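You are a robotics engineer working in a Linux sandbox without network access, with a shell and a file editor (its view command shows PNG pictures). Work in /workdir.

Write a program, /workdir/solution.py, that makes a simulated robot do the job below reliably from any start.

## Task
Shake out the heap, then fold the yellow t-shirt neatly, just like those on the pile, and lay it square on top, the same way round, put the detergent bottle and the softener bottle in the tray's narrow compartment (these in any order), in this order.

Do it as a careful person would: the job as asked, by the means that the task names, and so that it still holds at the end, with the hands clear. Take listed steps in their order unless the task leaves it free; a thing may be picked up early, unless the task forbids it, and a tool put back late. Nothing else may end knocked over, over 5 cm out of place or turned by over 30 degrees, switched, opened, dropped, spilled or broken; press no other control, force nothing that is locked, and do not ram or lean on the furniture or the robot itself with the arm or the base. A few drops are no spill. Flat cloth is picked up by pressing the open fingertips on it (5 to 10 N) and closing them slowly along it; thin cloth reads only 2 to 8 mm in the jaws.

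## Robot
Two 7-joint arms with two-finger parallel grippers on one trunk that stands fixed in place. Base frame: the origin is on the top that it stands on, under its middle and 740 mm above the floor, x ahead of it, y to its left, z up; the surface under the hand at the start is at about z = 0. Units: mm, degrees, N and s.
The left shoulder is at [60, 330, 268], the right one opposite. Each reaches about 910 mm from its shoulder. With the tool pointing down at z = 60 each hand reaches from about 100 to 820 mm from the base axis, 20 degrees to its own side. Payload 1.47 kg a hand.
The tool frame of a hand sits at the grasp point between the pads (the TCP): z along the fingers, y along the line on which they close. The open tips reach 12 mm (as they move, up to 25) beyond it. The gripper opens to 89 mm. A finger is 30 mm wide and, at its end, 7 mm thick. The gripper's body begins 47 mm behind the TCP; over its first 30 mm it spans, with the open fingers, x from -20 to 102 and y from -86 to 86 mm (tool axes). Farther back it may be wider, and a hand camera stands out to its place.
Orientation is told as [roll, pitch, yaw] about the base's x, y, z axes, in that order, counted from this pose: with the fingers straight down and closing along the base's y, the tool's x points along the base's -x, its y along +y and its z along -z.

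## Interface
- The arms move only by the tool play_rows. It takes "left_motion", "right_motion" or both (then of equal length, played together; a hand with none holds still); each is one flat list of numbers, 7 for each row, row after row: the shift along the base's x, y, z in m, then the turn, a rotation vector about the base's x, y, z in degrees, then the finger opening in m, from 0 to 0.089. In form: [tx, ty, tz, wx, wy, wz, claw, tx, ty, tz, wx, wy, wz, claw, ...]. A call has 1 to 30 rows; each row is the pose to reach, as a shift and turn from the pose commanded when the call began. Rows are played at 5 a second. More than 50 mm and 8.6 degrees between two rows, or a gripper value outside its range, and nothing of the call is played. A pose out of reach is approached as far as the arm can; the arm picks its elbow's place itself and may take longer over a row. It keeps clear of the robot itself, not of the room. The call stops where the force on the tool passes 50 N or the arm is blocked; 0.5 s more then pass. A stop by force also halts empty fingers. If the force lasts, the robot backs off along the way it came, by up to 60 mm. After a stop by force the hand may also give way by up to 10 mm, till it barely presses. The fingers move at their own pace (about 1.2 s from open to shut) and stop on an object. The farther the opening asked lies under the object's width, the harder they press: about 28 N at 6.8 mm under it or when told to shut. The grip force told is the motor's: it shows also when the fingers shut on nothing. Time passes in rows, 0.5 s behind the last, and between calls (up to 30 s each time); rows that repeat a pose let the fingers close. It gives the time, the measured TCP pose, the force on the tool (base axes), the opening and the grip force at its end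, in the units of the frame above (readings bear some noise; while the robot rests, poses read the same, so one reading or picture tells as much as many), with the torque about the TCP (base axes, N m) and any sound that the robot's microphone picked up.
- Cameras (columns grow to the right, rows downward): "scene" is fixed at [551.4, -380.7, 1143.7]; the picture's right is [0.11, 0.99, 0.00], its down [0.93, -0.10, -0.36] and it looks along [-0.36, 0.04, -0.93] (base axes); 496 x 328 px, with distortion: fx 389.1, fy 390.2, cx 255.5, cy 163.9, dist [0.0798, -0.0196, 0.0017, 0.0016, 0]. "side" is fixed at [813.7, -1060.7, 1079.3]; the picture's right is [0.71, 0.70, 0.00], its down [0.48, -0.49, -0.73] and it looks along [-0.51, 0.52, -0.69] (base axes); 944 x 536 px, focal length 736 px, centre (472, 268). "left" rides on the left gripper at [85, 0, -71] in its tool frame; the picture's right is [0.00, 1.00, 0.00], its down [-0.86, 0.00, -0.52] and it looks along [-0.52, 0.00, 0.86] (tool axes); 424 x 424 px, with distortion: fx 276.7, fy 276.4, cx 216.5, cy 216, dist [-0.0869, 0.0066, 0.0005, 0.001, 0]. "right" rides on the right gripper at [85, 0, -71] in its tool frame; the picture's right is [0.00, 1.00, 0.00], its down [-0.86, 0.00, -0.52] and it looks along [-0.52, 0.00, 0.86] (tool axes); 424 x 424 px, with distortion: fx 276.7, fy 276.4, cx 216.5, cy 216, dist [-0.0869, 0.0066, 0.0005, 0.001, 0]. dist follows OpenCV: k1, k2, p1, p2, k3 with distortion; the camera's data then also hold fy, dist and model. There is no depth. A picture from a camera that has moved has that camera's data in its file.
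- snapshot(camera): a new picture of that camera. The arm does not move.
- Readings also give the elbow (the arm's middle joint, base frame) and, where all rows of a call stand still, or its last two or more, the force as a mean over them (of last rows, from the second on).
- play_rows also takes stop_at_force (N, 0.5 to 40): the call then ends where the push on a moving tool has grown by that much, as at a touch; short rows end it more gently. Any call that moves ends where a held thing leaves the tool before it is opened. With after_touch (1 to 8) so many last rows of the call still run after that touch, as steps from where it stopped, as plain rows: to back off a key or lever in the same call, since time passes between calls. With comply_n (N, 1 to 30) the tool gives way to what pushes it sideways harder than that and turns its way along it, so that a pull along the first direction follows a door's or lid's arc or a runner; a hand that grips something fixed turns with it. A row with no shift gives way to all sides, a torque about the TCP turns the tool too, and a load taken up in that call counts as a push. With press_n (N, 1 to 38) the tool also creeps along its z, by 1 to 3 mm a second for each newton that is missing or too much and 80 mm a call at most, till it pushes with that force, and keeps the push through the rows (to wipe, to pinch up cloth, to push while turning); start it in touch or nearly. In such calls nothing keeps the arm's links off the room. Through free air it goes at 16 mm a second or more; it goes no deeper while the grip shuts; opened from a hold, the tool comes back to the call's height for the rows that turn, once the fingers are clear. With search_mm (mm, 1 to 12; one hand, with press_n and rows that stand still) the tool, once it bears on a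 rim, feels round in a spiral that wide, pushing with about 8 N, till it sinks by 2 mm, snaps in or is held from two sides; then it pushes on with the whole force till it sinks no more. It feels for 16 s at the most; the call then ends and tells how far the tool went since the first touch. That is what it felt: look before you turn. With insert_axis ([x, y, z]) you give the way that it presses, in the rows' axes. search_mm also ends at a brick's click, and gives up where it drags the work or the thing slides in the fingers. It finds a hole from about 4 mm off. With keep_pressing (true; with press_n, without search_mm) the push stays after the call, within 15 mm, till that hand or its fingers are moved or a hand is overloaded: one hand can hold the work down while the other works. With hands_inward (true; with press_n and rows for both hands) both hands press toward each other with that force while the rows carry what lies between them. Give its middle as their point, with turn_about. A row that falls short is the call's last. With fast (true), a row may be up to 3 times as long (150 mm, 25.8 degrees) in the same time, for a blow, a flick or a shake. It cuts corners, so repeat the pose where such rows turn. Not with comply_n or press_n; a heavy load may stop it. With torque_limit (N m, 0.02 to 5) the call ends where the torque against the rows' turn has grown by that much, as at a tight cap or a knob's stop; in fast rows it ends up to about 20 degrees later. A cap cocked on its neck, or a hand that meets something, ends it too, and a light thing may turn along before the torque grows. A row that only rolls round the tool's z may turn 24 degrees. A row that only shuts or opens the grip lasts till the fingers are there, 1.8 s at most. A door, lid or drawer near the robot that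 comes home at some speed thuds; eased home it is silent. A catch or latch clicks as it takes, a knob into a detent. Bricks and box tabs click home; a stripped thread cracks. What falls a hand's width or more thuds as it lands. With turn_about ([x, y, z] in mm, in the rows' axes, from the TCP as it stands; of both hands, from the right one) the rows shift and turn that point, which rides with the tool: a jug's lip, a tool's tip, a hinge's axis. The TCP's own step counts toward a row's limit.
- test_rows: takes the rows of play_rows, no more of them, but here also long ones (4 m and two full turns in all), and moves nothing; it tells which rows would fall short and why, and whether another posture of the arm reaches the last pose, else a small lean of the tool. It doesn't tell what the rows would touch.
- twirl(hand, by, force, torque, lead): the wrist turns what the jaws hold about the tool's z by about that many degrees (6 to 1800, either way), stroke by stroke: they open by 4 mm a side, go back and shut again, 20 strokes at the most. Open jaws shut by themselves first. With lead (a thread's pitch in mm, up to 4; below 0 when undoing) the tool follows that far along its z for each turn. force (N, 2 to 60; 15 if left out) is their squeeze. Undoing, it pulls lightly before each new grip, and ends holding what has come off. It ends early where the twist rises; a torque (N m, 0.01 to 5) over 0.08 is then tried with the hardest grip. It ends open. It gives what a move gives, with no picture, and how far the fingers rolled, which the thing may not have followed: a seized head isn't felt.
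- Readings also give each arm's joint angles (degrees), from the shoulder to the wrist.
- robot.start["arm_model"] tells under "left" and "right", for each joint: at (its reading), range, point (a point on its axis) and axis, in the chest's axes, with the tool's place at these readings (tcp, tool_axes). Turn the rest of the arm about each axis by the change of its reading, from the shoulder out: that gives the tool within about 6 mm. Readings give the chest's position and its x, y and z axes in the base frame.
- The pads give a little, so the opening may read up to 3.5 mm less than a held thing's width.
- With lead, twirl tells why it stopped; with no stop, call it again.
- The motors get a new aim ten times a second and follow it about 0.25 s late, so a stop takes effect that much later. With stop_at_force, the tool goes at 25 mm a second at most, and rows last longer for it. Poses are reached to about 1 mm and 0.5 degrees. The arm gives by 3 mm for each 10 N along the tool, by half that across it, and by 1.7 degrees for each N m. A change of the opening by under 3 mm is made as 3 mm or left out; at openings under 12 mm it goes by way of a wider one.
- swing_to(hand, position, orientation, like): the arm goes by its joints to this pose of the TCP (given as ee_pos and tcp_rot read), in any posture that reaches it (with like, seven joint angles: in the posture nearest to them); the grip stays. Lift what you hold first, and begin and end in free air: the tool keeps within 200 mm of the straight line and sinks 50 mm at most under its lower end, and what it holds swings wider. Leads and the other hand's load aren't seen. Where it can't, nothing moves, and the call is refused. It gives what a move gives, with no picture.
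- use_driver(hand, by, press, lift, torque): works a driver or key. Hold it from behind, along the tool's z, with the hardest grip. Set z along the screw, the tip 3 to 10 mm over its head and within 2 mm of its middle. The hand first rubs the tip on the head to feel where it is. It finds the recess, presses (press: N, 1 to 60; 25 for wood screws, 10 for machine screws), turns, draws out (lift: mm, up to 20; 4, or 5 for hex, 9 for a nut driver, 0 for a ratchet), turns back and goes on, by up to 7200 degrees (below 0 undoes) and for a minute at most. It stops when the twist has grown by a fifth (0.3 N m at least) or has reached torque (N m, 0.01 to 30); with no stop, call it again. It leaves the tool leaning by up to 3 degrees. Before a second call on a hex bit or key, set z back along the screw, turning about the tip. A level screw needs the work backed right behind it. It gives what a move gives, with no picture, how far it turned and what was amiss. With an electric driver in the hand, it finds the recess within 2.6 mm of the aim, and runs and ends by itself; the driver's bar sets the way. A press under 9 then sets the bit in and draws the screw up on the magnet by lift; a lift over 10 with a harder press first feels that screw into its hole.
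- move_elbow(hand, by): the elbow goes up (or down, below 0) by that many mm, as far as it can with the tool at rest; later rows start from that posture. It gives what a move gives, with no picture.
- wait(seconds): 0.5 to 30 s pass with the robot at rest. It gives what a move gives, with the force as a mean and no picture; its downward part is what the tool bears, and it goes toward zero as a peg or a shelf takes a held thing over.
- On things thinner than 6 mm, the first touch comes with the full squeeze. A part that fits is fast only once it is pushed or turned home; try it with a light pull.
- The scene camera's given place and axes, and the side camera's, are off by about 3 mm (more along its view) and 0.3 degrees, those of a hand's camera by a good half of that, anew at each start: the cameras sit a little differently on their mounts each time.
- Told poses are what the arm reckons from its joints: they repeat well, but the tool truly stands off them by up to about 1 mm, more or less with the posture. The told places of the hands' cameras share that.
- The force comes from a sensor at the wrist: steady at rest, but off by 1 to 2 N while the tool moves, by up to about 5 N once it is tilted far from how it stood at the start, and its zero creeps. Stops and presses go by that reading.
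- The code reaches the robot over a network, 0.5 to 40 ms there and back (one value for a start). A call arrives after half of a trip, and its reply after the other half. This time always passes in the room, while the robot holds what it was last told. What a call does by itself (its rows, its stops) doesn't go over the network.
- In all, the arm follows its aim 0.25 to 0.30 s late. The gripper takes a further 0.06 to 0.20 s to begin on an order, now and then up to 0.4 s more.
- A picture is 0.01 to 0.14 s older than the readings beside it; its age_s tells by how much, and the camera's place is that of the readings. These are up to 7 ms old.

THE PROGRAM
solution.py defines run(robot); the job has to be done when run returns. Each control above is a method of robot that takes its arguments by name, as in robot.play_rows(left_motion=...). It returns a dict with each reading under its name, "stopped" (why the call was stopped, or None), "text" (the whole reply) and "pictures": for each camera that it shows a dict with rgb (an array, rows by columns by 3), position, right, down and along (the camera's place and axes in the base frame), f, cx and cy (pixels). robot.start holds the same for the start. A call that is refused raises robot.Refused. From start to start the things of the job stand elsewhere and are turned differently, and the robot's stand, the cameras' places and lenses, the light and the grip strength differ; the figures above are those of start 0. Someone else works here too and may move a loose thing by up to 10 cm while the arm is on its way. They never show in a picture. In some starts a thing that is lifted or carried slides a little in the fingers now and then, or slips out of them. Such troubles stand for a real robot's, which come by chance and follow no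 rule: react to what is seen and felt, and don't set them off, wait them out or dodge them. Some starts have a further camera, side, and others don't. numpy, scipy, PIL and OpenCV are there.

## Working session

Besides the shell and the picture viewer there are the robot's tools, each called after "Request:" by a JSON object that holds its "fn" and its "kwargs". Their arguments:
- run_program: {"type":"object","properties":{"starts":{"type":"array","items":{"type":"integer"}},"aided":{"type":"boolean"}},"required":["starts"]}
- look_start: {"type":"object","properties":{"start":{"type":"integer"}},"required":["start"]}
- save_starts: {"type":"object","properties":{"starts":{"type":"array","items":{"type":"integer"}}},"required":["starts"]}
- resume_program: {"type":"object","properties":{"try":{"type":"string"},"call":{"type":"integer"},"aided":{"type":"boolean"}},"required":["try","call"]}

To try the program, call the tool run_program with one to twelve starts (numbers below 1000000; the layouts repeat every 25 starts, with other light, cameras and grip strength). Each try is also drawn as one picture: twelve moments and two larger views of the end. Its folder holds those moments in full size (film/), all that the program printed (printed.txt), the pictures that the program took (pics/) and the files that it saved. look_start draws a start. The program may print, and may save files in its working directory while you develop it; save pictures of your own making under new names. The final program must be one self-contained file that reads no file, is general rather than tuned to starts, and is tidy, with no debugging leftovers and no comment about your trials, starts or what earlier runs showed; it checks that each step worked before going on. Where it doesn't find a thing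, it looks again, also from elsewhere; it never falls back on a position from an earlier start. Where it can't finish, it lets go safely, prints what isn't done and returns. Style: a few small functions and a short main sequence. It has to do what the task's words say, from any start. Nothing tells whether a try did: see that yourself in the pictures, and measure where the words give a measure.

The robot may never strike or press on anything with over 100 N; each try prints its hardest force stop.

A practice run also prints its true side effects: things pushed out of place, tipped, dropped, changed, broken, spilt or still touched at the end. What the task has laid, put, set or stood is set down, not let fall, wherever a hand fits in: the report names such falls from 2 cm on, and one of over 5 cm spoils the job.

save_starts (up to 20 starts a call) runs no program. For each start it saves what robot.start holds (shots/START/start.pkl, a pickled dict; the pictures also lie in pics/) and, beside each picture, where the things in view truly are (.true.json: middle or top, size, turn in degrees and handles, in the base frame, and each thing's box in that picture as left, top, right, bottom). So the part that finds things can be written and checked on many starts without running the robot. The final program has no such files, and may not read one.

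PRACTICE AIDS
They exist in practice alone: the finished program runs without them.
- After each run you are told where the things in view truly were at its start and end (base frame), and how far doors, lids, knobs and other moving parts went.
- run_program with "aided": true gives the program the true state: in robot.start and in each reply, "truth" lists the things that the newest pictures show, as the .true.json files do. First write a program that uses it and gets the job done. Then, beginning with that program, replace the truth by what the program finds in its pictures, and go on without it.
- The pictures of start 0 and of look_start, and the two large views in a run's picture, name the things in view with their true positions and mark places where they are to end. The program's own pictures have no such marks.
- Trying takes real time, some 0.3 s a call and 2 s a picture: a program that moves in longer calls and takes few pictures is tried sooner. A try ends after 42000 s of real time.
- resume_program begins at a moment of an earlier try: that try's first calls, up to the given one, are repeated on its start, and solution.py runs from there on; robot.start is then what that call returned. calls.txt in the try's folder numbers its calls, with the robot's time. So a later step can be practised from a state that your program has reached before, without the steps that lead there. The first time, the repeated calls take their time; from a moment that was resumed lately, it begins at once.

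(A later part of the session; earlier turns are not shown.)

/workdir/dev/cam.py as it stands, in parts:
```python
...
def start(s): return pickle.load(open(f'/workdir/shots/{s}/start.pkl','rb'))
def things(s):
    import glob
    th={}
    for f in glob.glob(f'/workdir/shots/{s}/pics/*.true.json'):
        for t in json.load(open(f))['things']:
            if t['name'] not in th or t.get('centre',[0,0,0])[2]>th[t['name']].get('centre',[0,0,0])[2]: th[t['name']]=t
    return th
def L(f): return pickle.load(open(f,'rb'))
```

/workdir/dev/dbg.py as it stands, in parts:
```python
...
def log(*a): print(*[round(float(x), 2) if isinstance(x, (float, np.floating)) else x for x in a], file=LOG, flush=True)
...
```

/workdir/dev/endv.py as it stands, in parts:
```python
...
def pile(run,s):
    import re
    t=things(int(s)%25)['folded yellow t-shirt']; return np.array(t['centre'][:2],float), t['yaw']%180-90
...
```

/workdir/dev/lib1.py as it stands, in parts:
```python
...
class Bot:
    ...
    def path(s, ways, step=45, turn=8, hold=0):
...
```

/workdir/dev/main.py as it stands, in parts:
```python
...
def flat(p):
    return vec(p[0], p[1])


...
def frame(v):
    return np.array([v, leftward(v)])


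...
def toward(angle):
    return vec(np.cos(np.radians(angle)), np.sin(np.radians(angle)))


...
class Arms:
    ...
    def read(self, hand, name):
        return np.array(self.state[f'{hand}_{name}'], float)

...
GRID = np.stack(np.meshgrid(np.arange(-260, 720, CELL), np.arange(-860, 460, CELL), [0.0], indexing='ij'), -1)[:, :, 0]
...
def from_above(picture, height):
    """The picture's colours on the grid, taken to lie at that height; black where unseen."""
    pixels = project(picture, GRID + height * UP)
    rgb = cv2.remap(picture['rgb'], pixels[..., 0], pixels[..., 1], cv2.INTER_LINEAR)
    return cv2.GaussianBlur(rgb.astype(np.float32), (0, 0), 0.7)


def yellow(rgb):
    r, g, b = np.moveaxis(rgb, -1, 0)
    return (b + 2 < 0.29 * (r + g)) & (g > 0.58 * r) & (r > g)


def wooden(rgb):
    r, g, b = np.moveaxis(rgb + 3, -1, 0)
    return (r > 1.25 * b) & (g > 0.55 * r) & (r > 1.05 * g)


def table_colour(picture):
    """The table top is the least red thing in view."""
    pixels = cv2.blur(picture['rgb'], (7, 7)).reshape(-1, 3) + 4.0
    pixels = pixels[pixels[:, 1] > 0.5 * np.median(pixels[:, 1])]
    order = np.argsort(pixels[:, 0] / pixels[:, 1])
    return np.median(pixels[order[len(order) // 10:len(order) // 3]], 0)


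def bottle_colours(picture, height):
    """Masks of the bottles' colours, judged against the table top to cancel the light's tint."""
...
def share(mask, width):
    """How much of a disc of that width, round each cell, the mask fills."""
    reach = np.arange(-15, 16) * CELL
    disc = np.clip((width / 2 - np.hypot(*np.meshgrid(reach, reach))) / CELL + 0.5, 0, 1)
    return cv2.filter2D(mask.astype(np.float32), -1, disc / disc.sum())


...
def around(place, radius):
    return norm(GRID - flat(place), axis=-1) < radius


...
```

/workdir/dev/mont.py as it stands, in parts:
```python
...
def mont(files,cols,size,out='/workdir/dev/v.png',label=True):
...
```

Request:
{"fn": "run_program", "kwargs": {"starts": [100,101,102,103,104,105,106,107,108,109,110,111], "aided": true}}

```text
start 100: the program ran to its end; ended at 65 s after 35 calls; force stops 0; side effects: none; picture: runs/015_start100/film.png
truly, at the start (base frame, mm): yellow t-shirt middle [-52.0, -624.0, 32.0], its own corners (two of the hem, then the upper outer ends) [[24.0, -647.0, 1.0], [-47.0, -629.0, 1.0], [-64.0, -514.0, 1.0], [-27.0, -715.0, 1.0]], the middle of its top edge [-123.0, -573.0, 5.0], 21% lying open; detergent bottle middle [376.0, -640.0, 64.0], turned 95.0 degrees; tray's narrow compartment top [198.0, 102.0, 4.0], turned 100.0 degrees; softener bottle middle [279.0, -656.0, 64.0], turned 106.0 degrees; folded yellow t-shirt middle [367.0, 134.0, 35.0], turned 101.0 degrees; folded yellow t-shirt middle [359.0, 127.0, 14.0], turned 100.0 degrees; brown offer tray middle [325.0, 125.0, 8.0], turned 100.0 degrees
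truly, at the end (base frame, mm): yellow t-shirt middle [-52.0, -624.0, 32.0], its own corners (two of the hem, then the upper outer ends) [[24.0, -647.0, 1.0], [-47.0, -629.0, 1.0], [-64.0, -514.0, 1.0], [-27.0, -715.0, 1.0]], the middle of its top edge [-123.0, -573.0, 5.0], 21% lying open; detergent bottle middle [187.0, 134.0, 68.0], turned -175.0 degrees; tray's narrow compartment top [198.0, 102.0, 4.0], turned 100.0 degrees; softener bottle middle [204.0, 41.0, 68.0], turned -66.0 degrees; folded yellow t-shirt middle [367.0, 135.0, 35.0], turned 101.0 degrees; folded yellow t-shirt middle [359.0, 127.0, 14.0], turned 100.0 degrees; brown offer tray middle [325.0, 125.0, 8.0], turned 100.0 degrees

start 101: the program ran to its end; ended at 68 s after 35 calls; force stops 0; side effects: none; picture: runs/015_start101/film.png
truly, at the start (base frame, mm): yellow t-shirt middle [-12.0, -678.0, 32.0], its own corners (two of the hem, then the upper outer ends) [[65.0, -661.0, 1.0], [-5.0, -680.0, 1.0], [-77.0, -588.0, 1.0], [54.0, -745.0, 1.0]], the middle of its top edge [-99.0, -668.0, 5.0], 20% lying open; detergent bottle middle [380.0, -658.0, 64.0], turned 109.0 degrees; tray's narrow compartment top [204.0, 181.0, 4.0], turned 84.0 degrees; softener bottle middle [265.0, -627.0, 64.0], turned 61.0 degrees; folded yellow t-shirt middle [375.0, 166.0, 35.0], turned 85.0 degrees; folded yellow t-shirt middle [369.0, 170.0, 14.0], turned 84.0 degrees; brown offer tray middle [332.0, 169.0, 8.0], turned 84.0 degrees
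truly, at the end (base frame, mm): yellow t-shirt middle [-12.0, -678.0, 32.0], its own corners (two of the hem, then the upper outer ends) [[65.0, -661.0, 1.0], [-5.0, -680.0, 1.0], [-77.0, -588.0, 1.0], [54.0, -745.0, 1.0]], the middle of its top edge [-99.0, -668.0, 5.0], 20% lying open; detergent bottle middle [210.0, 207.0, 68.0], turned -151.0 degrees; tray's narrow compartment top [204.0, 181.0, 4.0], turned 84.0 degrees; softener bottle middle [200.0, 118.0, 68.0], turned -124.0 degrees; folded yellow t-shirt middle [375.0, 166.0, 35.0], turned 85.0 degrees; folded yellow t-shirt middle [369.0, 170.0, 14.0], turned 84.0 degrees; brown offer tray middle [332.0, 169.0, 8.0], turned 84.0 degrees

start 102: the program ran to its end; ended at 65 s after 35 calls; force stops 0; side effects: none; picture: runs/015_start102/film.png
truly, at the start (base frame, mm): yellow t-shirt middle [-25.0, -558.0, 32.0], its own corners (two of the hem, then the upper outer ends) [[54.0, -569.0, 1.0], [-19.0, -562.0, 1.0], [-54.0, -451.0, 1.0], [14.0, -644.0, 1.0]], the middle of its top edge [-103.0, -518.0, 5.0], 21% lying open; detergent bottle middle [439.0, -654.0, 64.0], turned 101.0 degrees; tray's narrow compartment top [215.0, 173.0, 4.0], turned 90.0 degrees; softener bottle middle [309.0, -655.0, 64.0], turned 109.0 degrees; folded yellow t-shirt middle [387.0, 174.0, 35.0], turned 90.0 degrees; folded yellow t-shirt middle [380.0, 173.0, 14.0], turned 89.0 degrees; brown offer tray middle [344.0, 173.0, 8.0], turned 90.0 degrees
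truly, at the end (base frame, mm): yellow t-shirt middle [-25.0, -558.0, 32.0], its own corners (two of the hem, then the upper outer ends) [[54.0, -569.0, 1.0], [-19.0, -562.0, 1.0], [-54.0, -451.0, 1.0], [14.0, -644.0, 1.0]], the middle of its top edge [-103.0, -518.0, 5.0], 21% lying open; detergent bottle middle [216.0, 200.0, 68.0], turned -170.0 degrees; tray's narrow compartment top [215.0, 173.0, 4.0], turned 90.0 degrees; softener bottle middle [213.0, 107.0, 68.0], turned -71.0 degrees; folded yellow t-shirt middle [387.0, 174.0, 35.0], turned 90.0 degrees; folded yellow t-shirt middle [380.0, 173.0, 14.0], turned 89.0 degrees; brown offer tray middle [344.0, 173.0, 8.0], turned 90.0 degrees

start 103: the program ran to its end; ended at 80 s after 45 calls; force stops 0; side effects: none; picture: runs/015_start103/film.png
truly, at the start (base frame, mm): yellow t-shirt middle [37.0, -564.0, 32.0], its own corners (two of the hem, then the upper outer ends) [[116.0, -567.0, 1.0], [43.0, -568.0, 1.0], [-2.0, -461.0, 1.0], [84.0, -646.0, 1.0]], the middle of its top edge [-44.0, -533.0, 5.0], 21% lying open; detergent bottle middle [531.0, -630.0, 64.0], turned 75.0 degrees; tray's narrow compartment top [300.0, 149.0, 4.0], turned 95.0 degrees; softener bottle middle [439.0, -651.0, 64.0], turned 98.0 degrees; folded yellow t-shirt middle [471.0, 166.0, 35.0], turned 96.0 degrees; folded yellow t-shirt middle [463.0, 161.0, 14.0], turned 95.0 degrees; brown offer tray middle [428.0, 161.0, 8.0], turned 95.0 degrees
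truly, at the end (base frame, mm): yellow t-shirt middle [37.0, -564.0, 32.0], its own corners (two of the hem, then the upper outer ends) [[116.0, -567.0, 1.0], [43.0, -568.0, 1.0], [-2.0, -461.0, 1.0], [84.0, -646.0, 1.0]], the middle of its top edge [-44.0, -533.0, 5.0], 21% lying open; detergent bottle middle [297.0, 176.0, 68.0], turned 160.0 degrees; tray's narrow compartment top [300.0, 149.0, 4.0], turned 95.0 degrees; softener bottle middle [305.0, 87.0, 68.0], turned -77.0 degrees; folded yellow t-shirt middle [471.0, 166.0, 35.0], turned 96.0 degrees; folded yellow t-shirt middle [463.0, 161.0, 14.0], turned 95.0 degrees; brown offer tray middle [428.0, 161.0, 8.0], turned 95.0 degrees
Going for a bottle again: stopped in row 1 (right hand): the held thing left the tool; the commanded pose is now the measured one

start 104: the program ran to its end; ended at 170 s after 109 calls; force stops 0; side effects: none; picture: runs/015_start104/film.png
truly, at the start (base frame, mm): yellow t-shirt middle [72.0, -638.0, 32.0], its own corners (two of the hem, then the upper outer ends) [[151.0, -631.0, 1.0], [79.0, -642.0, 1.0], [19.0, -542.0, 1.0], [130.0, -713.0, 1.0]], the middle of its top edge [-13.0, -619.0, 5.0], 21% lying open; detergent bottle middle [539.0, -630.0, 64.0], turned 75.0 degrees; tray's narrow compartment top [296.0, 155.0, 4.0], turned 92.0 degrees; softener bottle middle [355.0, -641.0, 64.0], turned 111.0 degrees; door lever middle [-222.0, -1011.0, 281.0], turned to -0.0 degrees (shut 0.0, open 40.0); folded yellow t-shirt middle [468.0, 162.0, 35.0], turned 92.0 degrees; brown offer tray middle [425.0, 159.0, 8.0], turned 92.0 degrees; folded yellow t-shirt middle [459.0, 159.0, 14.0], turned 91.0 degrees
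truly, at the end (base frame, mm): yellow t-shirt middle [72.0, -638.0, 32.0], its own corners (two of the hem, then the upper outer ends) [[151.0, -631.0, 1.0], [79.0, -642.0, 1.0], [19.0, -542.0, 1.0], [130.0, -713.0, 1.0]], the middle of its top edge [-13.0, -619.0, 5.0], 21% lying open; detergent bottle middle [295.0, 180.0, 68.0], turned -98.0 degrees; tray's narrow compartment top [296.0, 155.0, 4.0], turned 92.0 degrees; softener bottle middle [299.0, 92.0, 68.0], turned 27.0 degrees; folded yellow t-shirt middle [468.0, 162.0, 35.0], turned 92.0 degrees; folded yellow t-shirt middle [459.0, 159.0, 14.0], turned 91.0 degrees; brown offer tray middle [425.0, 159.0, 8.0], turned 92.0 degrees
truly, parts that move: door lever turns from 0 (shut) to 40 (open) degrees: -0 at the start, -0 to -0 on the way, -0 at the end
Going for a bottle again: stopped in row 15 (right hand): the held thing left the tool; the commanded pose is now the measured one
Going for a bottle again: stopped in row 5 (right hand): the held thing left the tool; the commanded pose is now the measured one
Going for a bottle again: it does not stand in the tray
Going for a bottle again: it is no longer where it was
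Going for a bottle again: it is no longer where it was
Going for a bottle again: it is no longer where it was
Going for a bottle again: it is no longer where it was
Going for a bottle again: it is no longer where it was
Going for a bottle again: it is no longer where it was
Not done: the softener bottle could not be put in the tray

start 105: the program ran to its end; ended at 71 s after 37 calls; force stops 0; side effects: none; picture: runs/015_start105/film.png
truly, at the start (base frame, mm): yellow t-shirt middle [66.0, -649.0, 32.0], its own corners (two of the hem, then the upper outer ends) [[144.0, -635.0, 1.0], [73.0, -651.0, 1.0], [5.0, -557.0, 1.0], [130.0, -718.0, 1.0]], the middle of its top edge [-20.0, -636.0, 5.0], 20% lying open; detergent bottle middle [513.0, -639.0, 64.0], turned 114.0 degrees; tray's narrow compartment top [294.0, 143.0, 4.0], turned 90.0 degrees; softener bottle middle [374.0, -629.0, 64.0], turned 98.0 degrees; folded yellow t-shirt middle [465.0, 146.0, 35.0], turned 91.0 degrees; folded yellow t-shirt middle [458.0, 145.0, 14.0], turned 90.0 degrees; brown offer tray middle [422.0, 144.0, 8.0], turned 90.0 degrees
truly, at the end (base frame, mm): yellow t-shirt middle [66.0, -649.0, 32.0], its own corners (two of the hem, then the upper outer ends) [[144.0, -635.0, 1.0], [73.0, -651.0, 1.0], [5.0, -557.0, 1.0], [130.0, -718.0, 1.0]], the middle of its top edge [-20.0, -636.0, 5.0], 20% lying open; detergent bottle middle [293.0, 165.0, 68.0], turned -65.0 degrees; tray's narrow compartment top [294.0, 143.0, 4.0], turned 90.0 degrees; softener bottle middle [290.0, 73.0, 68.0], turned -81.0 degrees; folded yellow t-shirt middle [465.0, 146.0, 35.0], turned 91.0 degrees; folded yellow t-shirt middle [458.0, 145.0, 14.0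], turned 90.0 degrees; brown offer tray middle [422.0, 144.0, 8.0], turned 90.0 degrees

start 106: the program ran to its end; ended at 71 s after 36 calls; force stops 0; side effects: none; picture: runs/015_start106/film.png
truly, at the start (base frame, mm): yellow t-shirt middle [44.0, -648.0, 32.0], its own corners (two of the hem, then the upper outer ends) [[123.0, -647.0, 1.0], [50.0, -652.0, 1.0], [-2.0, -548.0, 1.0], [96.0, -727.0, 1.0]], the middle of its top edge [-39.0, -622.0, 5.0], 21% lying open; detergent bottle middle [423.0, -660.0, 64.0], turned 79.0 degrees; tray's narrow compartment top [198.0, 204.0, 4.0], turned 78.0 degrees; softener bottle middle [287.0, -651.0, 64.0], turned 97.0 degrees; folded yellow t-shirt middle [366.0, 168.0, 35.0], turned 78.0 degrees; folded yellow t-shirt middle [360.0, 174.0, 14.0], turned 77.0 degrees; brown offer tray middle [324.0, 176.0, 8.0], turned 78.0 degrees
truly, at the end (base frame, mm): yellow t-shirt middle [44.0, -648.0, 32.0], its own corners (two of the hem, then the upper outer ends) [[123.0, -647.0, 1.0], [50.0, -652.0, 1.0], [-2.0, -548.0, 1.0], [96.0, -727.0, 1.0]], the middle of its top edge [-39.0, -622.0, 5.0], 21% lying open; detergent bottle middle [207.0, 230.0, 68.0], turned -112.0 degrees; tray's narrow compartment top [198.0, 204.0, 4.0], turned 78.0 degrees; softener bottle middle [185.0, 141.0, 68.0], turned -94.0 degrees; folded yellow t-shirt middle [366.0, 168.0, 35.0], turned 78.0 degrees; folded yellow t-shirt middle [360.0, 174.0, 14.0], turned 77.0 degrees; brown offer tray middle [324.0, 176.0, 8.0], turned 78.0 degrees

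start 107: the program ran to its end; ended at 69 s after 37 calls; force stops 0; side effects: none; picture: runs/015_start107/film.png
truly, at the start (base frame, mm): yellow t-shirt middle [91.0, -563.0, 32.0], its own corners (two of the hem, then the upper outer ends) [[165.0, -591.0, 1.0], [95.0, -569.0, 1.0], [85.0, -453.0, 1.0], [110.0, -656.0, 1.0]], the middle of its top edge [23.0, -509.0, 5.0], 21% lying open; detergent bottle middle [557.0, -633.0, 64.0], turned 75.0 degrees; tray's narrow compartment top [303.0, 153.0, 4.0], turned 84.0 degrees; softener bottle middle [368.0, -634.0, 64.0], turned 87.0 degrees; folded yellow t-shirt middle [474.0, 137.0, 35.0], turned 84.0 degrees; folded yellow t-shirt middle [468.0, 141.0, 14.0], turned 83.0 degrees; brown offer tray middle [431.0, 140.0, 8.0], turned 84.0 degrees
truly, at the end (base frame, mm): yellow t-shirt middle [91.0, -563.0, 32.0], its own corners (two of the hem, then the upper outer ends) [[165.0, -591.0, 1.0], [95.0, -569.0, 1.0], [85.0, -453.0, 1.0], [110.0, -656.0, 1.0]], the middle of its top edge [23.0, -509.0, 5.0], 21% lying open; detergent bottle middle [307.0, 186.0, 68.0], turned -111.0 degrees; tray's narrow compartment top [303.0, 153.0, 4.0], turned 84.0 degrees; softener bottle middle [297.0, 94.0, 68.0], turned -100.0 degrees; folded yellow t-shirt middle [474.0, 137.0, 35.0], turned 84.0 degrees; folded yellow t-shirt middle [468.0, 142.0, 14.0], turned 83.0 degrees; brown offer tray middle [431.0, 140.0, 8.0], turned 84.0 degrees

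start 108: the program ran to its end; ended at 63 s after 35 calls; force stops 0; side effects: none; picture: runs/015_start108/film.png
truly, at the start (base frame, mm): yellow t-shirt middle [52.0, -559.0, 32.0], its own corners (two of the hem, then the upper outer ends) [[130.0, -575.0, 1.0], [57.0, -564.0, 1.0], [29.0, -451.0, 1.0], [85.0, -648.0, 1.0]], the middle of its top edge [-24.0, -516.0, 5.0], 21% lying open; detergent bottle middle [506.0, -631.0, 64.0], turned 84.0 degrees; tray's narrow compartment top [310.0, 144.0, 4.0], turned 86.0 degrees; softener bottle middle [387.0, -647.0, 64.0], turned 79.0 degrees; folded yellow t-shirt middle [482.0, 133.0, 35.0], turned 86.0 degrees; folded yellow t-shirt middle [475.0, 136.0, 14.0], turned 85.0 degrees; brown offer tray middle [438.0, 135.0, 8.0], turned 86.0 degrees
truly, at the end (base frame, mm): yellow t-shirt middle [52.0, -559.0, 32.0], its own corners (two of the hem, then the upper outer ends) [[130.0, -575.0, 1.0], [57.0, -564.0, 1.0], [29.0, -451.0, 1.0], [85.0, -648.0, 1.0]], the middle of its top edge [-24.0, -516.0, 5.0], 21% lying open; detergent bottle middle [310.0, 171.0, 68.0], turned 164.0 degrees; tray's narrow compartment top [310.0, 144.0, 4.0], turned 86.0 degrees; softener bottle middle [302.0, 76.0, 68.0], turned -105.0 degrees; folded yellow t-shirt middle [482.0, 133.0, 35.0], turned 86.0 degrees; folded yellow t-shirt middle [475.0, 136.0, 14.0], turned 85.0 degrees; brown offer tray middle [438.0, 135.0, 8.0], turned 86.0 degrees

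start 109: the program ran to its end; ended at 64 s after 35 calls; force stops 0; side effects: none; picture: runs/015_start109/film.png
truly, at the start (base frame, mm): yellow t-shirt middle [-62.0, -656.0, 32.0], its own corners (two of the hem, then the upper outer ends) [[16.0, -641.0, 1.0], [-55.0, -658.0, 1.0], [-123.0, -564.0, 1.0], [2.0, -725.0, 1.0]], the middle of its top edge [-148.0, -644.0, 5.0], 21% lying open; detergent bottle middle [394.0, -654.0, 64.0], turned 69.0 degrees; tray's narrow compartment top [211.0, 164.0, 4.0], turned 87.0 degrees; softener bottle middle [287.0, -659.0, 64.0], turned 89.0 degrees; folded yellow t-shirt middle [382.0, 155.0, 35.0], turned 87.0 degrees; folded yellow t-shirt middle [375.0, 157.0, 14.0], turned 86.0 degrees; brown offer tray middle [339.0, 156.0, 8.0], turned 87.0 degrees
truly, at the end (base frame, mm): yellow t-shirt middle [-62.0, -656.0, 32.0], its own corners (two of the hem, then the upper outer ends) [[16.0, -641.0, 1.0], [-55.0, -658.0, 1.0], [-123.0, -564.0, 1.0], [2.0, -725.0, 1.0]], the middle of its top edge [-148.0, -644.0, 5.0], 21% lying open; detergent bottle middle [209.0, 192.0, 68.0], turned 150.0 degrees; tray's narrow compartment top [211.0, 164.0, 4.0], turned 87.0 degrees; softener bottle middle [204.0, 98.0, 68.0], turned -95.0 degrees; folded yellow t-shirt middle [382.0, 155.0, 35.0], turned 87.0 degrees; folded yellow t-shirt middle [375.0, 157.0, 14.0], turned 86.0 degrees; brown offer tray middle [339.0, 156.0, 8.0], turned 87.0 degrees

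start 110: the program ran to its end; ended at 62 s after 35 calls; force stops 0; side effects: none; picture: runs/015_start110/film.png
truly, at the start (base frame, mm): yellow t-shirt middle [-60.0, -575.0, 32.0], its own corners (two of the hem, then the upper outer ends) [[18.0, -563.0, 1.0], [-53.0, -577.0, 1.0], [-119.0, -481.0, 1.0], [2.0, -646.0, 1.0]], the middle of its top edge [-146.0, -560.0, 5.0], 21% lying open; detergent bottle middle [412.0, -630.0, 64.0], turned 62.0 degrees; tray's narrow compartment top [196.0, 191.0, 4.0], turned 83.0 degrees; softener bottle middle [294.0, -642.0, 64.0], turned 102.0 degrees; folded yellow t-shirt middle [367.0, 171.0, 35.0], turned 83.0 degrees; folded yellow t-shirt middle [361.0, 176.0, 14.0], turned 82.0 degrees; brown offer tray middle [324.0, 174.0, 8.0], turned 83.0 degrees
truly, at the end (base frame, mm): yellow t-shirt middle [-60.0, -575.0, 32.0], its own corners (two of the hem, then the upper outer ends) [[18.0, -563.0, 1.0], [-53.0, -577.0, 1.0], [-119.0, -481.0, 1.0], [2.0, -646.0, 1.0]], the middle of its top edge [-146.0, -560.0, 5.0], 21% lying open; detergent bottle middle [196.0, 224.0, 68.0], turned 139.0 degrees; tray's narrow compartment top [196.0, 191.0, 4.0], turned 83.0 degrees; softener bottle middle [184.0, 130.0, 68.0], turned -86.0 degrees; folded yellow t-shirt middle [367.0, 171.0, 35.0], turned 83.0 degrees; folded yellow t-shirt middle [361.0, 176.0, 14.0], turned 82.0 degrees; brown offer tray middle [324.0, 174.0, 8.0], turned 83.0 degrees

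start 111: the program ran to its end; ended at 68 s after 36 calls; force stops 0; side effects: none; picture: runs/015_start111/film.png
truly, at the start (base frame, mm): yellow t-shirt middle [-34.0, -647.0, 32.0], its own corners (two of the hem, then the upper outer ends) [[43.0, -627.0, 1.0], [-27.0, -649.0, 1.0], [-102.0, -560.0, 1.0], [35.0, -711.0, 1.0]], the middle of its top edge [-121.0, -641.0, 5.0], 20% lying open; detergent bottle middle [431.0, -633.0, 64.0], turned 59.0 degrees; tray's narrow compartment top [197.0, 164.0, 4.0], turned 88.0 degrees; softener bottle middle [290.0, -635.0, 64.0], turned 60.0 degrees; folded yellow t-shirt middle [369.0, 160.0, 35.0], turned 89.0 degrees; folded yellow t-shirt middle [362.0, 161.0, 14.0], turned 88.0 degrees; brown offer tray middle [326.0, 160.0, 8.0], turned 88.0 degrees
truly, at the end (base frame, mm): yellow t-shirt middle [-34.0, -647.0, 32.0], its own corners (two of the hem, then the upper outer ends) [[43.0, -627.0, 1.0], [-27.0, -649.0, 1.0], [-102.0, -560.0, 1.0], [35.0, -711.0, 1.0]], the middle of its top edge [-121.0, -641.0, 5.0], 20% lying open; detergent bottle middle [195.0, 191.0, 68.0], turned -122.0 degrees; tray's narrow compartment top [197.0, 164.0, 4.0], turned 88.0 degrees; softener bottle middle [192.0, 97.0, 68.0], turned -121.0 degrees; folded yellow t-shirt middle [369.0, 160.0, 35.0], turned 89.0 degrees; folded yellow t-shirt middle [362.0, 161.0, 14.0], turned 88.0 degrees; brown offer tray middle [326.0, 160.0, 8.0], turned 88.0 degrees
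```

```bash
cd /workdir/dev; grep -E "^(standing|PIC|FAILED)" ../runs/015_start104/log.txt | sed -n 22,48p | cut -c1-80; cat > /tmp/q.py <<'EOF'
import sys,glob; sys.path.insert(0,'/workdir/dev')
from cam import *
from mont import mont
g={'log':lambda *a:0}; exec(open('/workdir/dev/main.py').read(),g); globals().update({k:v for k,v in g.items() if k not in('project',)})
np.set_printoptions(precision=2,suppress=True)
ims=[]
for f in ('015_start104/put','015_start104/put2','015_start104/near6'):
    p,tr=L(f'/workdir/runs/{f}.pkl'); ims.append(p['rgb'][:,:,::-1].copy())
    if f.endswith('put'): continue
    c=flat(next(t['centre'] for t in tr if t['name']=='softener bottle'))
    top,sh=(bottle_colours(p,h) for h in (127,88)); W=around(c,5)
    print(f,table_colour(p),[round(float(x[W].max()),2) for x in (share(top['white'],25),share(sh['pink']|sh['white'],48),share(sh['pink'],48))])
    for h,m in ((127,around(c,8)),(88,around(c,22)&~sh['white'])):
        r,g_,b=np.moveaxis(np.log((from_above(p,h)+4)/table_colour(p)),-1,0)
        print(np.percentile((r-g_)[m],[10,50,90]),np.percentile((b-g_)[m],[10,50,90]),np.percentile(g_[m],[10,50,90]), np.median(from_above(p,h)[m],0))
mont(ims,3,424)
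EOF
python3 /tmp/q.py
```

```text
PIC near3 call 32
standing softener bottle 0.98 [ 354.8 -647.6    0. ]
PIC tray2 call 38
FAILED stopped in row 5 (right hand): the held thing left the tool; the commande
PIC bottles6 call 44
standing softener bottle 0.0 [ 144. -408.    0.]
standing detergent bottle 0.0 [ 229. -201.    0.]
PIC bottles7 call 45
standing softener bottle 0.98 [307. -72.   0.]
standing detergent bottle 0.95 [297. 180.   0.]
PIC near4 call 48
standing softener bottle 0.98 [301.3 -71.3   0. ]
PIC tray3 call 55
PIC put2 call 61
standing softener bottle 0.38 [300.  88.   0.]
FAILED it does not stand in the tray
PIC bottles8 call 63
standing softener bottle 0.0 [ 154. -394.    0.]
standing detergent bottle 0.0 [ 229. -201.    0.]
PIC bottles9 call 64
standing softener bottle 0.78 [300.  88.   0.]
standing detergent bottle 0.95 [297.3 179.3   0. ]
PIC near5 call 67
standing softener bottle 0.26 [300.  88.   0.]
FAILED it is no longer where it was
PIC bottles10 call 72
standing softener bottle 0.0 [ 136. -410.    0.]
015_start104/put2 [106. 117. 114.] [0.99, 0.62, 0.28]
[0.2  0.21 0.22] [-0.01 -0.01  0.  ] [0.52 0.6  0.63] [234.46 209.32 202.09]
[0.31 0.6  0.63] [-0.07  0.09  0.17] [-0.16  0.14  0.45] [215.37 130.44 136.78]
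015_start104/near6 [105. 117. 114.] [1.0, 0.59, 0.27]
[0.22 0.24 0.24] [-0.04 -0.03 -0.01] [0.42 0.5  0.54] [214.79 188.51 178.78]
[0.3  0.62 0.64] [-0.08  0.08  0.16] [-0.2   0.13  0.5 ] [211.79 129.04 134.76]
```

View /workdir/dev/v.png

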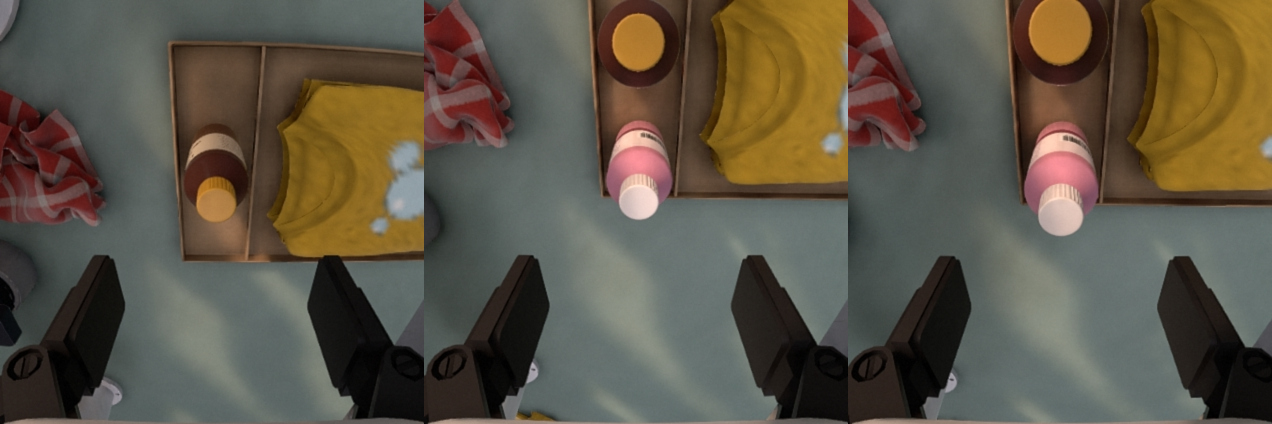

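Request:
{"fn": "save_starts", "kwargs": {"starts": [200,201,202,203,204,205,206,207,208,209,210,211,212,213,214,215,216,217,218,219]}}

```text
shots/200: start.pkl, pics/000_scene.true.json, pics/000_right.true.json, pics/000_left.true.json, pics/000_side.true.json
shots/201: start.pkl, pics/000_scene.true.json, pics/000_right.true.json, pics/000_left.true.json, pics/000_side.true.json
shots/202: start.pkl, pics/000_scene.true.json, pics/000_right.true.json, pics/000_left.true.json, pics/000_side.true.json
shots/203: start.pkl, pics/000_scene.true.json, pics/000_right.true.json, pics/000_left.true.json, pics/000_side.true.json
shots/204: start.pkl, pics/000_scene.true.json, pics/000_right.true.json, pics/000_left.true.json, pics/000_side.true.json
shots/205: start.pkl, pics/000_scene.true.json, pics/000_right.true.json, pics/000_left.true.json, pics/000_side.true.json
shots/206: start.pkl, pics/000_scene.true.json, pics/000_right.true.json, pics/000_left.true.json, pics/000_side.true.json
shots/207: start.pkl, pics/000_scene.true.json, pics/000_right.true.json, pics/000_left.true.json, pics/000_side.true.json
shots/208: start.pkl, pics/000_scene.true.json, pics/000_right.true.json, pics/000_left.true.json, pics/000_side.true.json
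shots/209: start.pkl, pics/000_scene.true.json, pics/000_right.true.json, pics/000_left.true.json, pics/000_side.true.json
shots/210: start.pkl, pics/000_scene.true.json, pics/000_right.true.json, pics/000_left.true.json, pics/000_side.true.json
shots/211: start.pkl, pics/000_scene.true.json, pics/000_right.true.json, pics/000_left.true.json, pics/000_side.true.json
shots/212: start.pkl, pics/000_scene.true.json, pics/000_right.true.json, pics/000_left.true.json, pics/000_side.true.json
shots/213: start.pkl, pics/000_scene.true.json, pics/000_right.true.json, pics/000_left.true.json, pics/000_side.true.json
shots/214: start.pkl, pics/000_scene.true.json, pics/000_right.true.json, pics/000_left.true.json, pics/000_side.true.json
shots/215: start.pkl, pics/000_scene.true.json, pics/000_right.true.json, pics/000_left.true.json, pics/000_side.true.json
shots/216: start.pkl, pics/000_scene.true.json, pics/000_right.true.json, pics/000_left.true.json, pics/000_side.true.json
shots/217: start.pkl, pics/000_scene.true.json, pics/000_right.true.json, pics/000_left.true.json, pics/000_side.true.json
shots/218: start.pkl, pics/000_scene.true.json, pics/000_right.true.json, pics/000_left.true.json, pics/000_side.true.json
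shots/219: start.pkl, pics/000_scene.true.json, pics/000_right.true.json, pics/000_left.true.json, pics/000_side.true.json
```

Request:
{"fn": "save_starts", "kwargs": {"starts": [220,221,222,223,224,225,226,227,228,229,230,231,232,233,234,235,236,237,238,239]}}

```text
shots/220: start.pkl, pics/000_scene.true.json, pics/000_right.true.json, pics/000_left.true.json, pics/000_side.true.json
shots/221: start.pkl, pics/000_scene.true.json, pics/000_right.true.json, pics/000_left.true.json, pics/000_side.true.json
shots/222: start.pkl, pics/000_scene.true.json, pics/000_right.true.json, pics/000_left.true.json, pics/000_side.true.json
shots/223: start.pkl, pics/000_scene.true.json, pics/000_right.true.json, pics/000_left.true.json, pics/000_side.true.json
shots/224: start.pkl, pics/000_scene.true.json, pics/000_right.true.json, pics/000_left.true.json, pics/000_side.true.json
shots/225: start.pkl, pics/000_scene.true.json, pics/000_right.true.json, pics/000_left.true.json, pics/000_side.true.json
shots/226: start.pkl, pics/000_scene.true.json, pics/000_right.true.json, pics/000_left.true.json, pics/000_side.true.json
shots/227: start.pkl, pics/000_scene.true.json, pics/000_right.true.json, pics/000_left.true.json, pics/000_side.true.json
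shots/228: start.pkl, pics/000_scene.true.json, pics/000_right.true.json, pics/000_left.true.json, pics/000_side.true.json
shots/229: start.pkl, pics/000_scene.true.json, pics/000_right.true.json, pics/000_left.true.json, pics/000_side.true.json
shots/230: start.pkl, pics/000_scene.true.json, pics/000_right.true.json, pics/000_left.true.json, pics/000_side.true.json
shots/231: start.pkl, pics/000_scene.true.json, pics/000_right.true.json, pics/000_left.true.json, pics/000_side.true.json
shots/232: start.pkl, pics/000_scene.true.json, pics/000_right.true.json, pics/000_left.true.json, pics/000_side.true.json
shots/233: start.pkl, pics/000_scene.true.json, pics/000_right.true.json, pics/000_left.true.json, pics/000_side.true.json
shots/234: start.pkl, pics/000_scene.true.json, pics/000_right.true.json, pics/000_left.true.json, pics/000_side.true.json
shots/235: start.pkl, pics/000_scene.true.json, pics/000_right.true.json, pics/000_left.true.json, pics/000_side.true.json
shots/236: start.pkl, pics/000_scene.true.json, pics/000_right.true.json, pics/000_left.true.json, pics/000_side.true.json
shots/237: start.pkl, pics/000_scene.true.json, pics/000_right.true.json, pics/000_left.true.json, pics/000_side.true.json
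shots/238: start.pkl, pics/000_scene.true.json, pics/000_right.true.json, pics/000_left.true.json, pics/000_side.true.json
shots/239: start.pkl, pics/000_scene.true.json, pics/000_right.true.json, pics/000_left.true.json, pics/000_side.true.json
```

Request:
{"fn": "save_starts", "kwargs": {"starts": [240,241,242,243,244,245,246,247,248,249,250,251,252,253,254,255,256,257,258,259]}}

```text
shots/240: start.pkl, pics/000_scene.true.json, pics/000_right.true.json, pics/000_left.true.json, pics/000_side.true.json
shots/241: start.pkl, pics/000_scene.true.json, pics/000_right.true.json, pics/000_left.true.json, pics/000_side.true.json
shots/242: start.pkl, pics/000_scene.true.json, pics/000_right.true.json, pics/000_left.true.json, pics/000_side.true.json
shots/243: start.pkl, pics/000_scene.true.json, pics/000_right.true.json, pics/000_left.true.json, pics/000_side.true.json
shots/244: start.pkl, pics/000_scene.true.json, pics/000_right.true.json, pics/000_left.true.json, pics/000_side.true.json
shots/245: start.pkl, pics/000_scene.true.json, pics/000_right.true.json, pics/000_left.true.json, pics/000_side.true.json
shots/246: start.pkl, pics/000_scene.true.json, pics/000_right.true.json, pics/000_left.true.json, pics/000_side.true.json
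shots/247: start.pkl, pics/000_scene.true.json, pics/000_right.true.json, pics/000_left.true.json, pics/000_side.true.json
shots/248: start.pkl, pics/000_scene.true.json, pics/000_right.true.json, pics/000_left.true.json, pics/000_side.true.json
shots/249: start.pkl, pics/000_scene.true.json, pics/000_right.true.json, pics/000_left.true.json, pics/000_side.true.json
shots/250: start.pkl, pics/000_scene.true.json, pics/000_right.true.json, pics/000_left.true.json, pics/000_side.true.json
shots/251: start.pkl, pics/000_scene.true.json, pics/000_right.true.json, pics/000_left.true.json, pics/000_side.true.json
shots/252: start.pkl, pics/000_scene.true.json, pics/000_right.true.json, pics/000_left.true.json, pics/000_side.true.json
shots/253: start.pkl, pics/000_scene.true.json, pics/000_right.true.json, pics/000_left.true.json, pics/000_side.true.json
shots/254: start.pkl, pics/000_scene.true.json, pics/000_right.true.json, pics/000_left.true.json, pics/000_side.true.json
shots/255: start.pkl, pics/000_scene.true.json, pics/000_right.true.json, pics/000_left.true.json, pics/000_side.true.json
shots/256: start.pkl, pics/000_scene.true.json, pics/000_right.true.json, pics/000_left.true.json, pics/000_side.true.json
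shots/257: start.pkl, pics/000_scene.true.json, pics/000_right.true.json, pics/000_left.true.json, pics/000_side.true.json
shots/258: start.pkl, pics/000_scene.true.json, pics/000_right.true.json, pics/000_left.true.json, pics/000_side.true.json
shots/259: start.pkl, pics/000_scene.true.json, pics/000_right.true.json, pics/000_left.true.json, pics/000_side.true.json
```

Request:
{"fn": "save_starts", "kwargs": {"starts": [260,261,262,263,264,265,266,267,268,269,270,271,272,273,274,275,276,277,278,279]}}

```text
shots/260: start.pkl, pics/000_scene.true.json, pics/000_right.true.json, pics/000_left.true.json, pics/000_side.true.json
shots/261: start.pkl, pics/000_scene.true.json, pics/000_right.true.json, pics/000_left.true.json, pics/000_side.true.json
shots/262: start.pkl, pics/000_scene.true.json, pics/000_right.true.json, pics/000_left.true.json, pics/000_side.true.json
shots/263: start.pkl, pics/000_scene.true.json, pics/000_right.true.json, pics/000_left.true.json, pics/000_side.true.json
shots/264: start.pkl, pics/000_scene.true.json, pics/000_right.true.json, pics/000_left.true.json, pics/000_side.true.json
shots/265: start.pkl, pics/000_scene.true.json, pics/000_right.true.json, pics/000_left.true.json, pics/000_side.true.json
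shots/266: start.pkl, pics/000_scene.true.json, pics/000_right.true.json, pics/000_left.true.json, pics/000_side.true.json
shots/267: start.pkl, pics/000_scene.true.json, pics/000_right.true.json, pics/000_left.true.json, pics/000_side.true.json
shots/268: start.pkl, pics/000_scene.true.json, pics/000_right.true.json, pics/000_left.true.json, pics/000_side.true.json
shots/269: start.pkl, pics/000_scene.true.json, pics/000_right.true.json, pics/000_left.true.json, pics/000_side.true.json
shots/270: start.pkl, pics/000_scene.true.json, pics/000_right.true.json, pics/000_left.true.json, pics/000_side.true.json
shots/271: start.pkl, pics/000_scene.true.json, pics/000_right.true.json, pics/000_left.true.json, pics/000_side.true.json
shots/272: start.pkl, pics/000_scene.true.json, pics/000_right.true.json, pics/000_left.true.json, pics/000_side.true.json
shots/273: start.pkl, pics/000_scene.true.json, pics/000_right.true.json, pics/000_left.true.json, pics/000_side.true.json
shots/274: start.pkl, pics/000_scene.true.json, pics/000_right.true.json, pics/000_left.true.json, pics/000_side.true.json
shots/275: start.pkl, pics/000_scene.true.json, pics/000_right.true.json, pics/000_left.true.json, pics/000_side.true.json
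shots/276: start.pkl, pics/000_scene.true.json, pics/000_right.true.json, pics/000_left.true.json, pics/000_side.true.json
shots/277: start.pkl, pics/000_scene.true.json, pics/000_right.true.json, pics/000_left.true.json, pics/000_side.true.json
shots/278: start.pkl, pics/000_scene.true.json, pics/000_right.true.json, pics/000_left.true.json, pics/000_side.true.json
shots/279: start.pkl, pics/000_scene.true.json, pics/000_right.true.json, pics/000_left.true.json, pics/000_side.true.json
```

```bash
cd /workdir/dev; cat cam.py; ls ../shots/200 ../shots/200/pics
```

```text
import numpy as np, cv2, pickle, json
def axes(p): return np.array([p['right'],p['down'],p['along']],float)
def project(p,P):
    P=np.asarray(P,float); c=(P-np.array(p['position']))@axes(p).T
    z=np.where(c[...,2]>1,c[...,2],np.nan); x=c[...,0]/z; y=c[...,1]/z
    k1,k2,p1,p2,k3=p.get('dist',np.zeros(5)); r2=x*x+y*y
    r2=np.where(r2<2.2,r2,np.nan)
    g=1+r2*(k1+r2*(k2+r2*k3))
    return np.stack([p['f']*(x*g+2*p1*x*y+p2*(r2+2*x*x))+p['cx'], p.get('fy',p['f'])*(y*g+p1*(r2+2*y*y)+2*p2*x*y)+p['cy']],-1)
def rays(p,uv):
    K=np.array([[p['f'],0,p['cx']],[0,p.get('fy',p['f']),p['cy']],[0,0,1]])
    n=cv2.undistortPoints(np.asarray(uv,float).reshape(-1,1,2),K,np.array(p.get('dist',np.zeros(5)),float)).reshape(-1,2)
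    d=np.c_[n,np.ones(len(n))]@axes(p); return d/np.linalg.norm(d,axis=1)[:,None]
def onplane(p,uv,z=0):
    d=rays(p,uv); o=np.array(p['position']); return o+d*((z-o[2])/d[:,2])[:,None]
def ortho(p,x0,x1,y0,y1,z=0,res=1.):
    X,Y=np.meshgrid(np.arange(x0,x1,res),np.arange(y0,y1,res),indexing='ij')
    uv=np.nan_to_num(project(p,np.stack([X,Y,np.full_like(X,z,dtype=float)],-1)),nan=-99).astype(np.float32)
    return cv2.remap(p['rgb'],uv[...,0],uv[...,1],cv2.INTER_CUBIC)
def tri(ps,uvs):
    A=np.zeros((3,3));b=np.zeros(3)
    for p,uv in zip(ps,uvs):
        d=rays(p,[uv])[0]; M=np.eye(3)-np.outer(d,d); A+=M; b+=M@np.array(p['position'])
    return np.linalg.solve(A,b)
def start(s): return pickle.load(open(f'/workdir/shots/{s}/start.pkl','rb'))
def things(s):
    import glob
    th={}
    for f in glob.glob(f'/workdir/shots/{s}/pics/*.true.json'):
        for t in json.load(open(f))['things']:
            if t['name'] not in th or t.get('centre',[0,0,0])[2]>th[t['name']].get('centre',[0,0,0])[2]: th[t['name']]=t
    return th
def L(f): return pickle.load(open(f,'rb'))
../shots/200:
pics
start.pkl

../shots/200/pics:
000_left.json
000_left.png
000_left.true.json
000_right.json
000_right.png
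000_right.true.json
000_scene.json
000_scene.png
000_scene.true.json
000_side.json
000_side.png
000_side.true.json
```

```bash
cd /workdir/dev; cat > cs.py <<'EOF'
import collections
from cam import *
LOG=[]
g={'log':lambda *a:LOG.append(a)}; exec(open('main.py').read(),g); globals().update({k:v for k,v in g.items() if k not in('project',)})
np.set_printoptions(precision=2,suppress=True,linewidth=220)
R=collections.defaultdict(list)
for s in range(200,280):
    T=things(s); st=start(s); pile=T['folded yellow t-shirt']; c=flat(pile['centre']); F=frame(toward(pile['yaw']%180-90))
    n=T["tray's narrow compartment"]; nc=flat(n.get('top',n.get('centre')))
    for cam_ in ('scene','side','left'):
        p=st['pictures'][cam_]; tag=f'{s}{cam_[:2]}'
        a=from_above(p,46); u=(GRID-c)@F.T; m=(u[...,0]>65)&(u[...,0]<100)&(abs(u[...,1])<70)&(a.sum(-1)>0)
        rat=lambda a:(a[...,2]+2)/(a[...,0]+a[...,1]+1e-3)
        m&=rat(a)<.4
        if m.sum()>500: R['pile b/(r+g) <.29'].append((np.median(rat(a)[m]),tag)); R['pile g/r .58..1'].append((np.median((a[...,1]/(a[...,0]+1e-3))[m]),tag))
        a=from_above(p,4); u=(GRID-nc)@F.T; m=(abs(u[...,0])<15)&(abs(u[...,1])<90)&(a.sum(-1)>0)&(a[...,0]>1.1*a[...,1])&(rat(a)>.2)
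        if m.sum()>500:
            x=np.median(a[m],0)+3; R['tray b/(r+g) >.29'].append((np.median(rat(a)[m]),tag)); R['tray r/b >1.25'].append((x[0]/x[2],tag)); R['tray r/g >1.05'].append((x[0]/x[1],tag))
        a=from_above(p,0); m=(abs(GRID[...,0]-370)<140)&(abs(GRID[...,1]+290)<230)&(a.min(-1)>35)
        if m.sum()>3000:
            R['table wooden share'].append((wooden(a)[m].mean(),tag)); R['table yellow share'].append((yellow(a)[m].mean(),tag))
            x=a[m]+3; R['table r/g 99%'].append((np.percentile(x[:,0]/x[:,1],99),tag)); R['table r/b 99%'].append((np.percentile(x[:,0]/x[:,2],99),tag))
for k,v in R.items():
    v.sort(); f=lambda v:[(round(float(x[0]),2),x[1]) for x in v]; print(k,len(v),f(v[:3]),'med %.2f'%v[len(v)//2][0],f(v[-4:]))
EOF
time python3 cs.py
```

```text
pile b/(r+g) <.29 198 [(0.13, '266sc'), (0.13, '244si'), (0.13, '267le')] med 0.17 [(0.22, '202si'), (0.22, '220si'), (0.22, '275sc'), (0.24, '264sc')]
pile g/r .58..1 198 [(0.72, '260le'), (0.72, '266si'), (0.73, '268le')] med 0.77 [(0.84, '227sc'), (0.85, '276si'), (0.85, '213sc'), (0.85, '264sc')]
tray b/(r+g) >.29 195 [(0.32, '219si'), (0.32, '267le'), (0.32, '236sc')] med 0.36 [(0.4, '241le'), (0.4, '206sc'), (0.4, '213sc'), (0.41, '220sc')]
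tray r/b >1.25 195 [(1.32, '213sc'), (1.34, '220sc'), (1.35, '249sc')] med 1.55 [(1.78, '210sc'), (1.79, '219si'), (1.79, '236sc'), (1.8, '267le')]
tray r/g >1.05 195 [(1.11, '213sc'), (1.11, '216si'), (1.11, '249sc')] med 1.22 [(1.29, '235sc'), (1.29, '236sc'), (1.3, '266si'), (1.3, '268le')]
table wooden share 240 [(0.0, '200le'), (0.0, '200sc'), (0.0, '200si')] med 0.00 [(0.0, '279sc'), (0.0, '279si'), (0.0, '236sc'), (0.0, '207sc')]
table yellow share 240 [(0.0, '200le'), (0.0, '200sc'), (0.0, '200si')] med 0.00 [(0.0, '278si'), (0.0, '279le'), (0.0, '279sc'), (0.0, '279si')]
table r/g 99% 240 [(0.83, '249sc'), (0.83, '252si'), (0.83, '225le')] med 0.91 [(1.07, '207sc'), (1.07, '228sc'), (1.08, '243sc'), (1.1, '266sc')]
table r/b 99% 240 [(0.8, '206le'), (0.82, '249sc'), (0.82, '203le')] med 0.95 [(1.1, '236sc'), (1.11, '243sc'), (1.13, '266sc'), (1.16, '207sc')]
real	0m23.058s
user	0m19.659s
sys	0m4.121s
```

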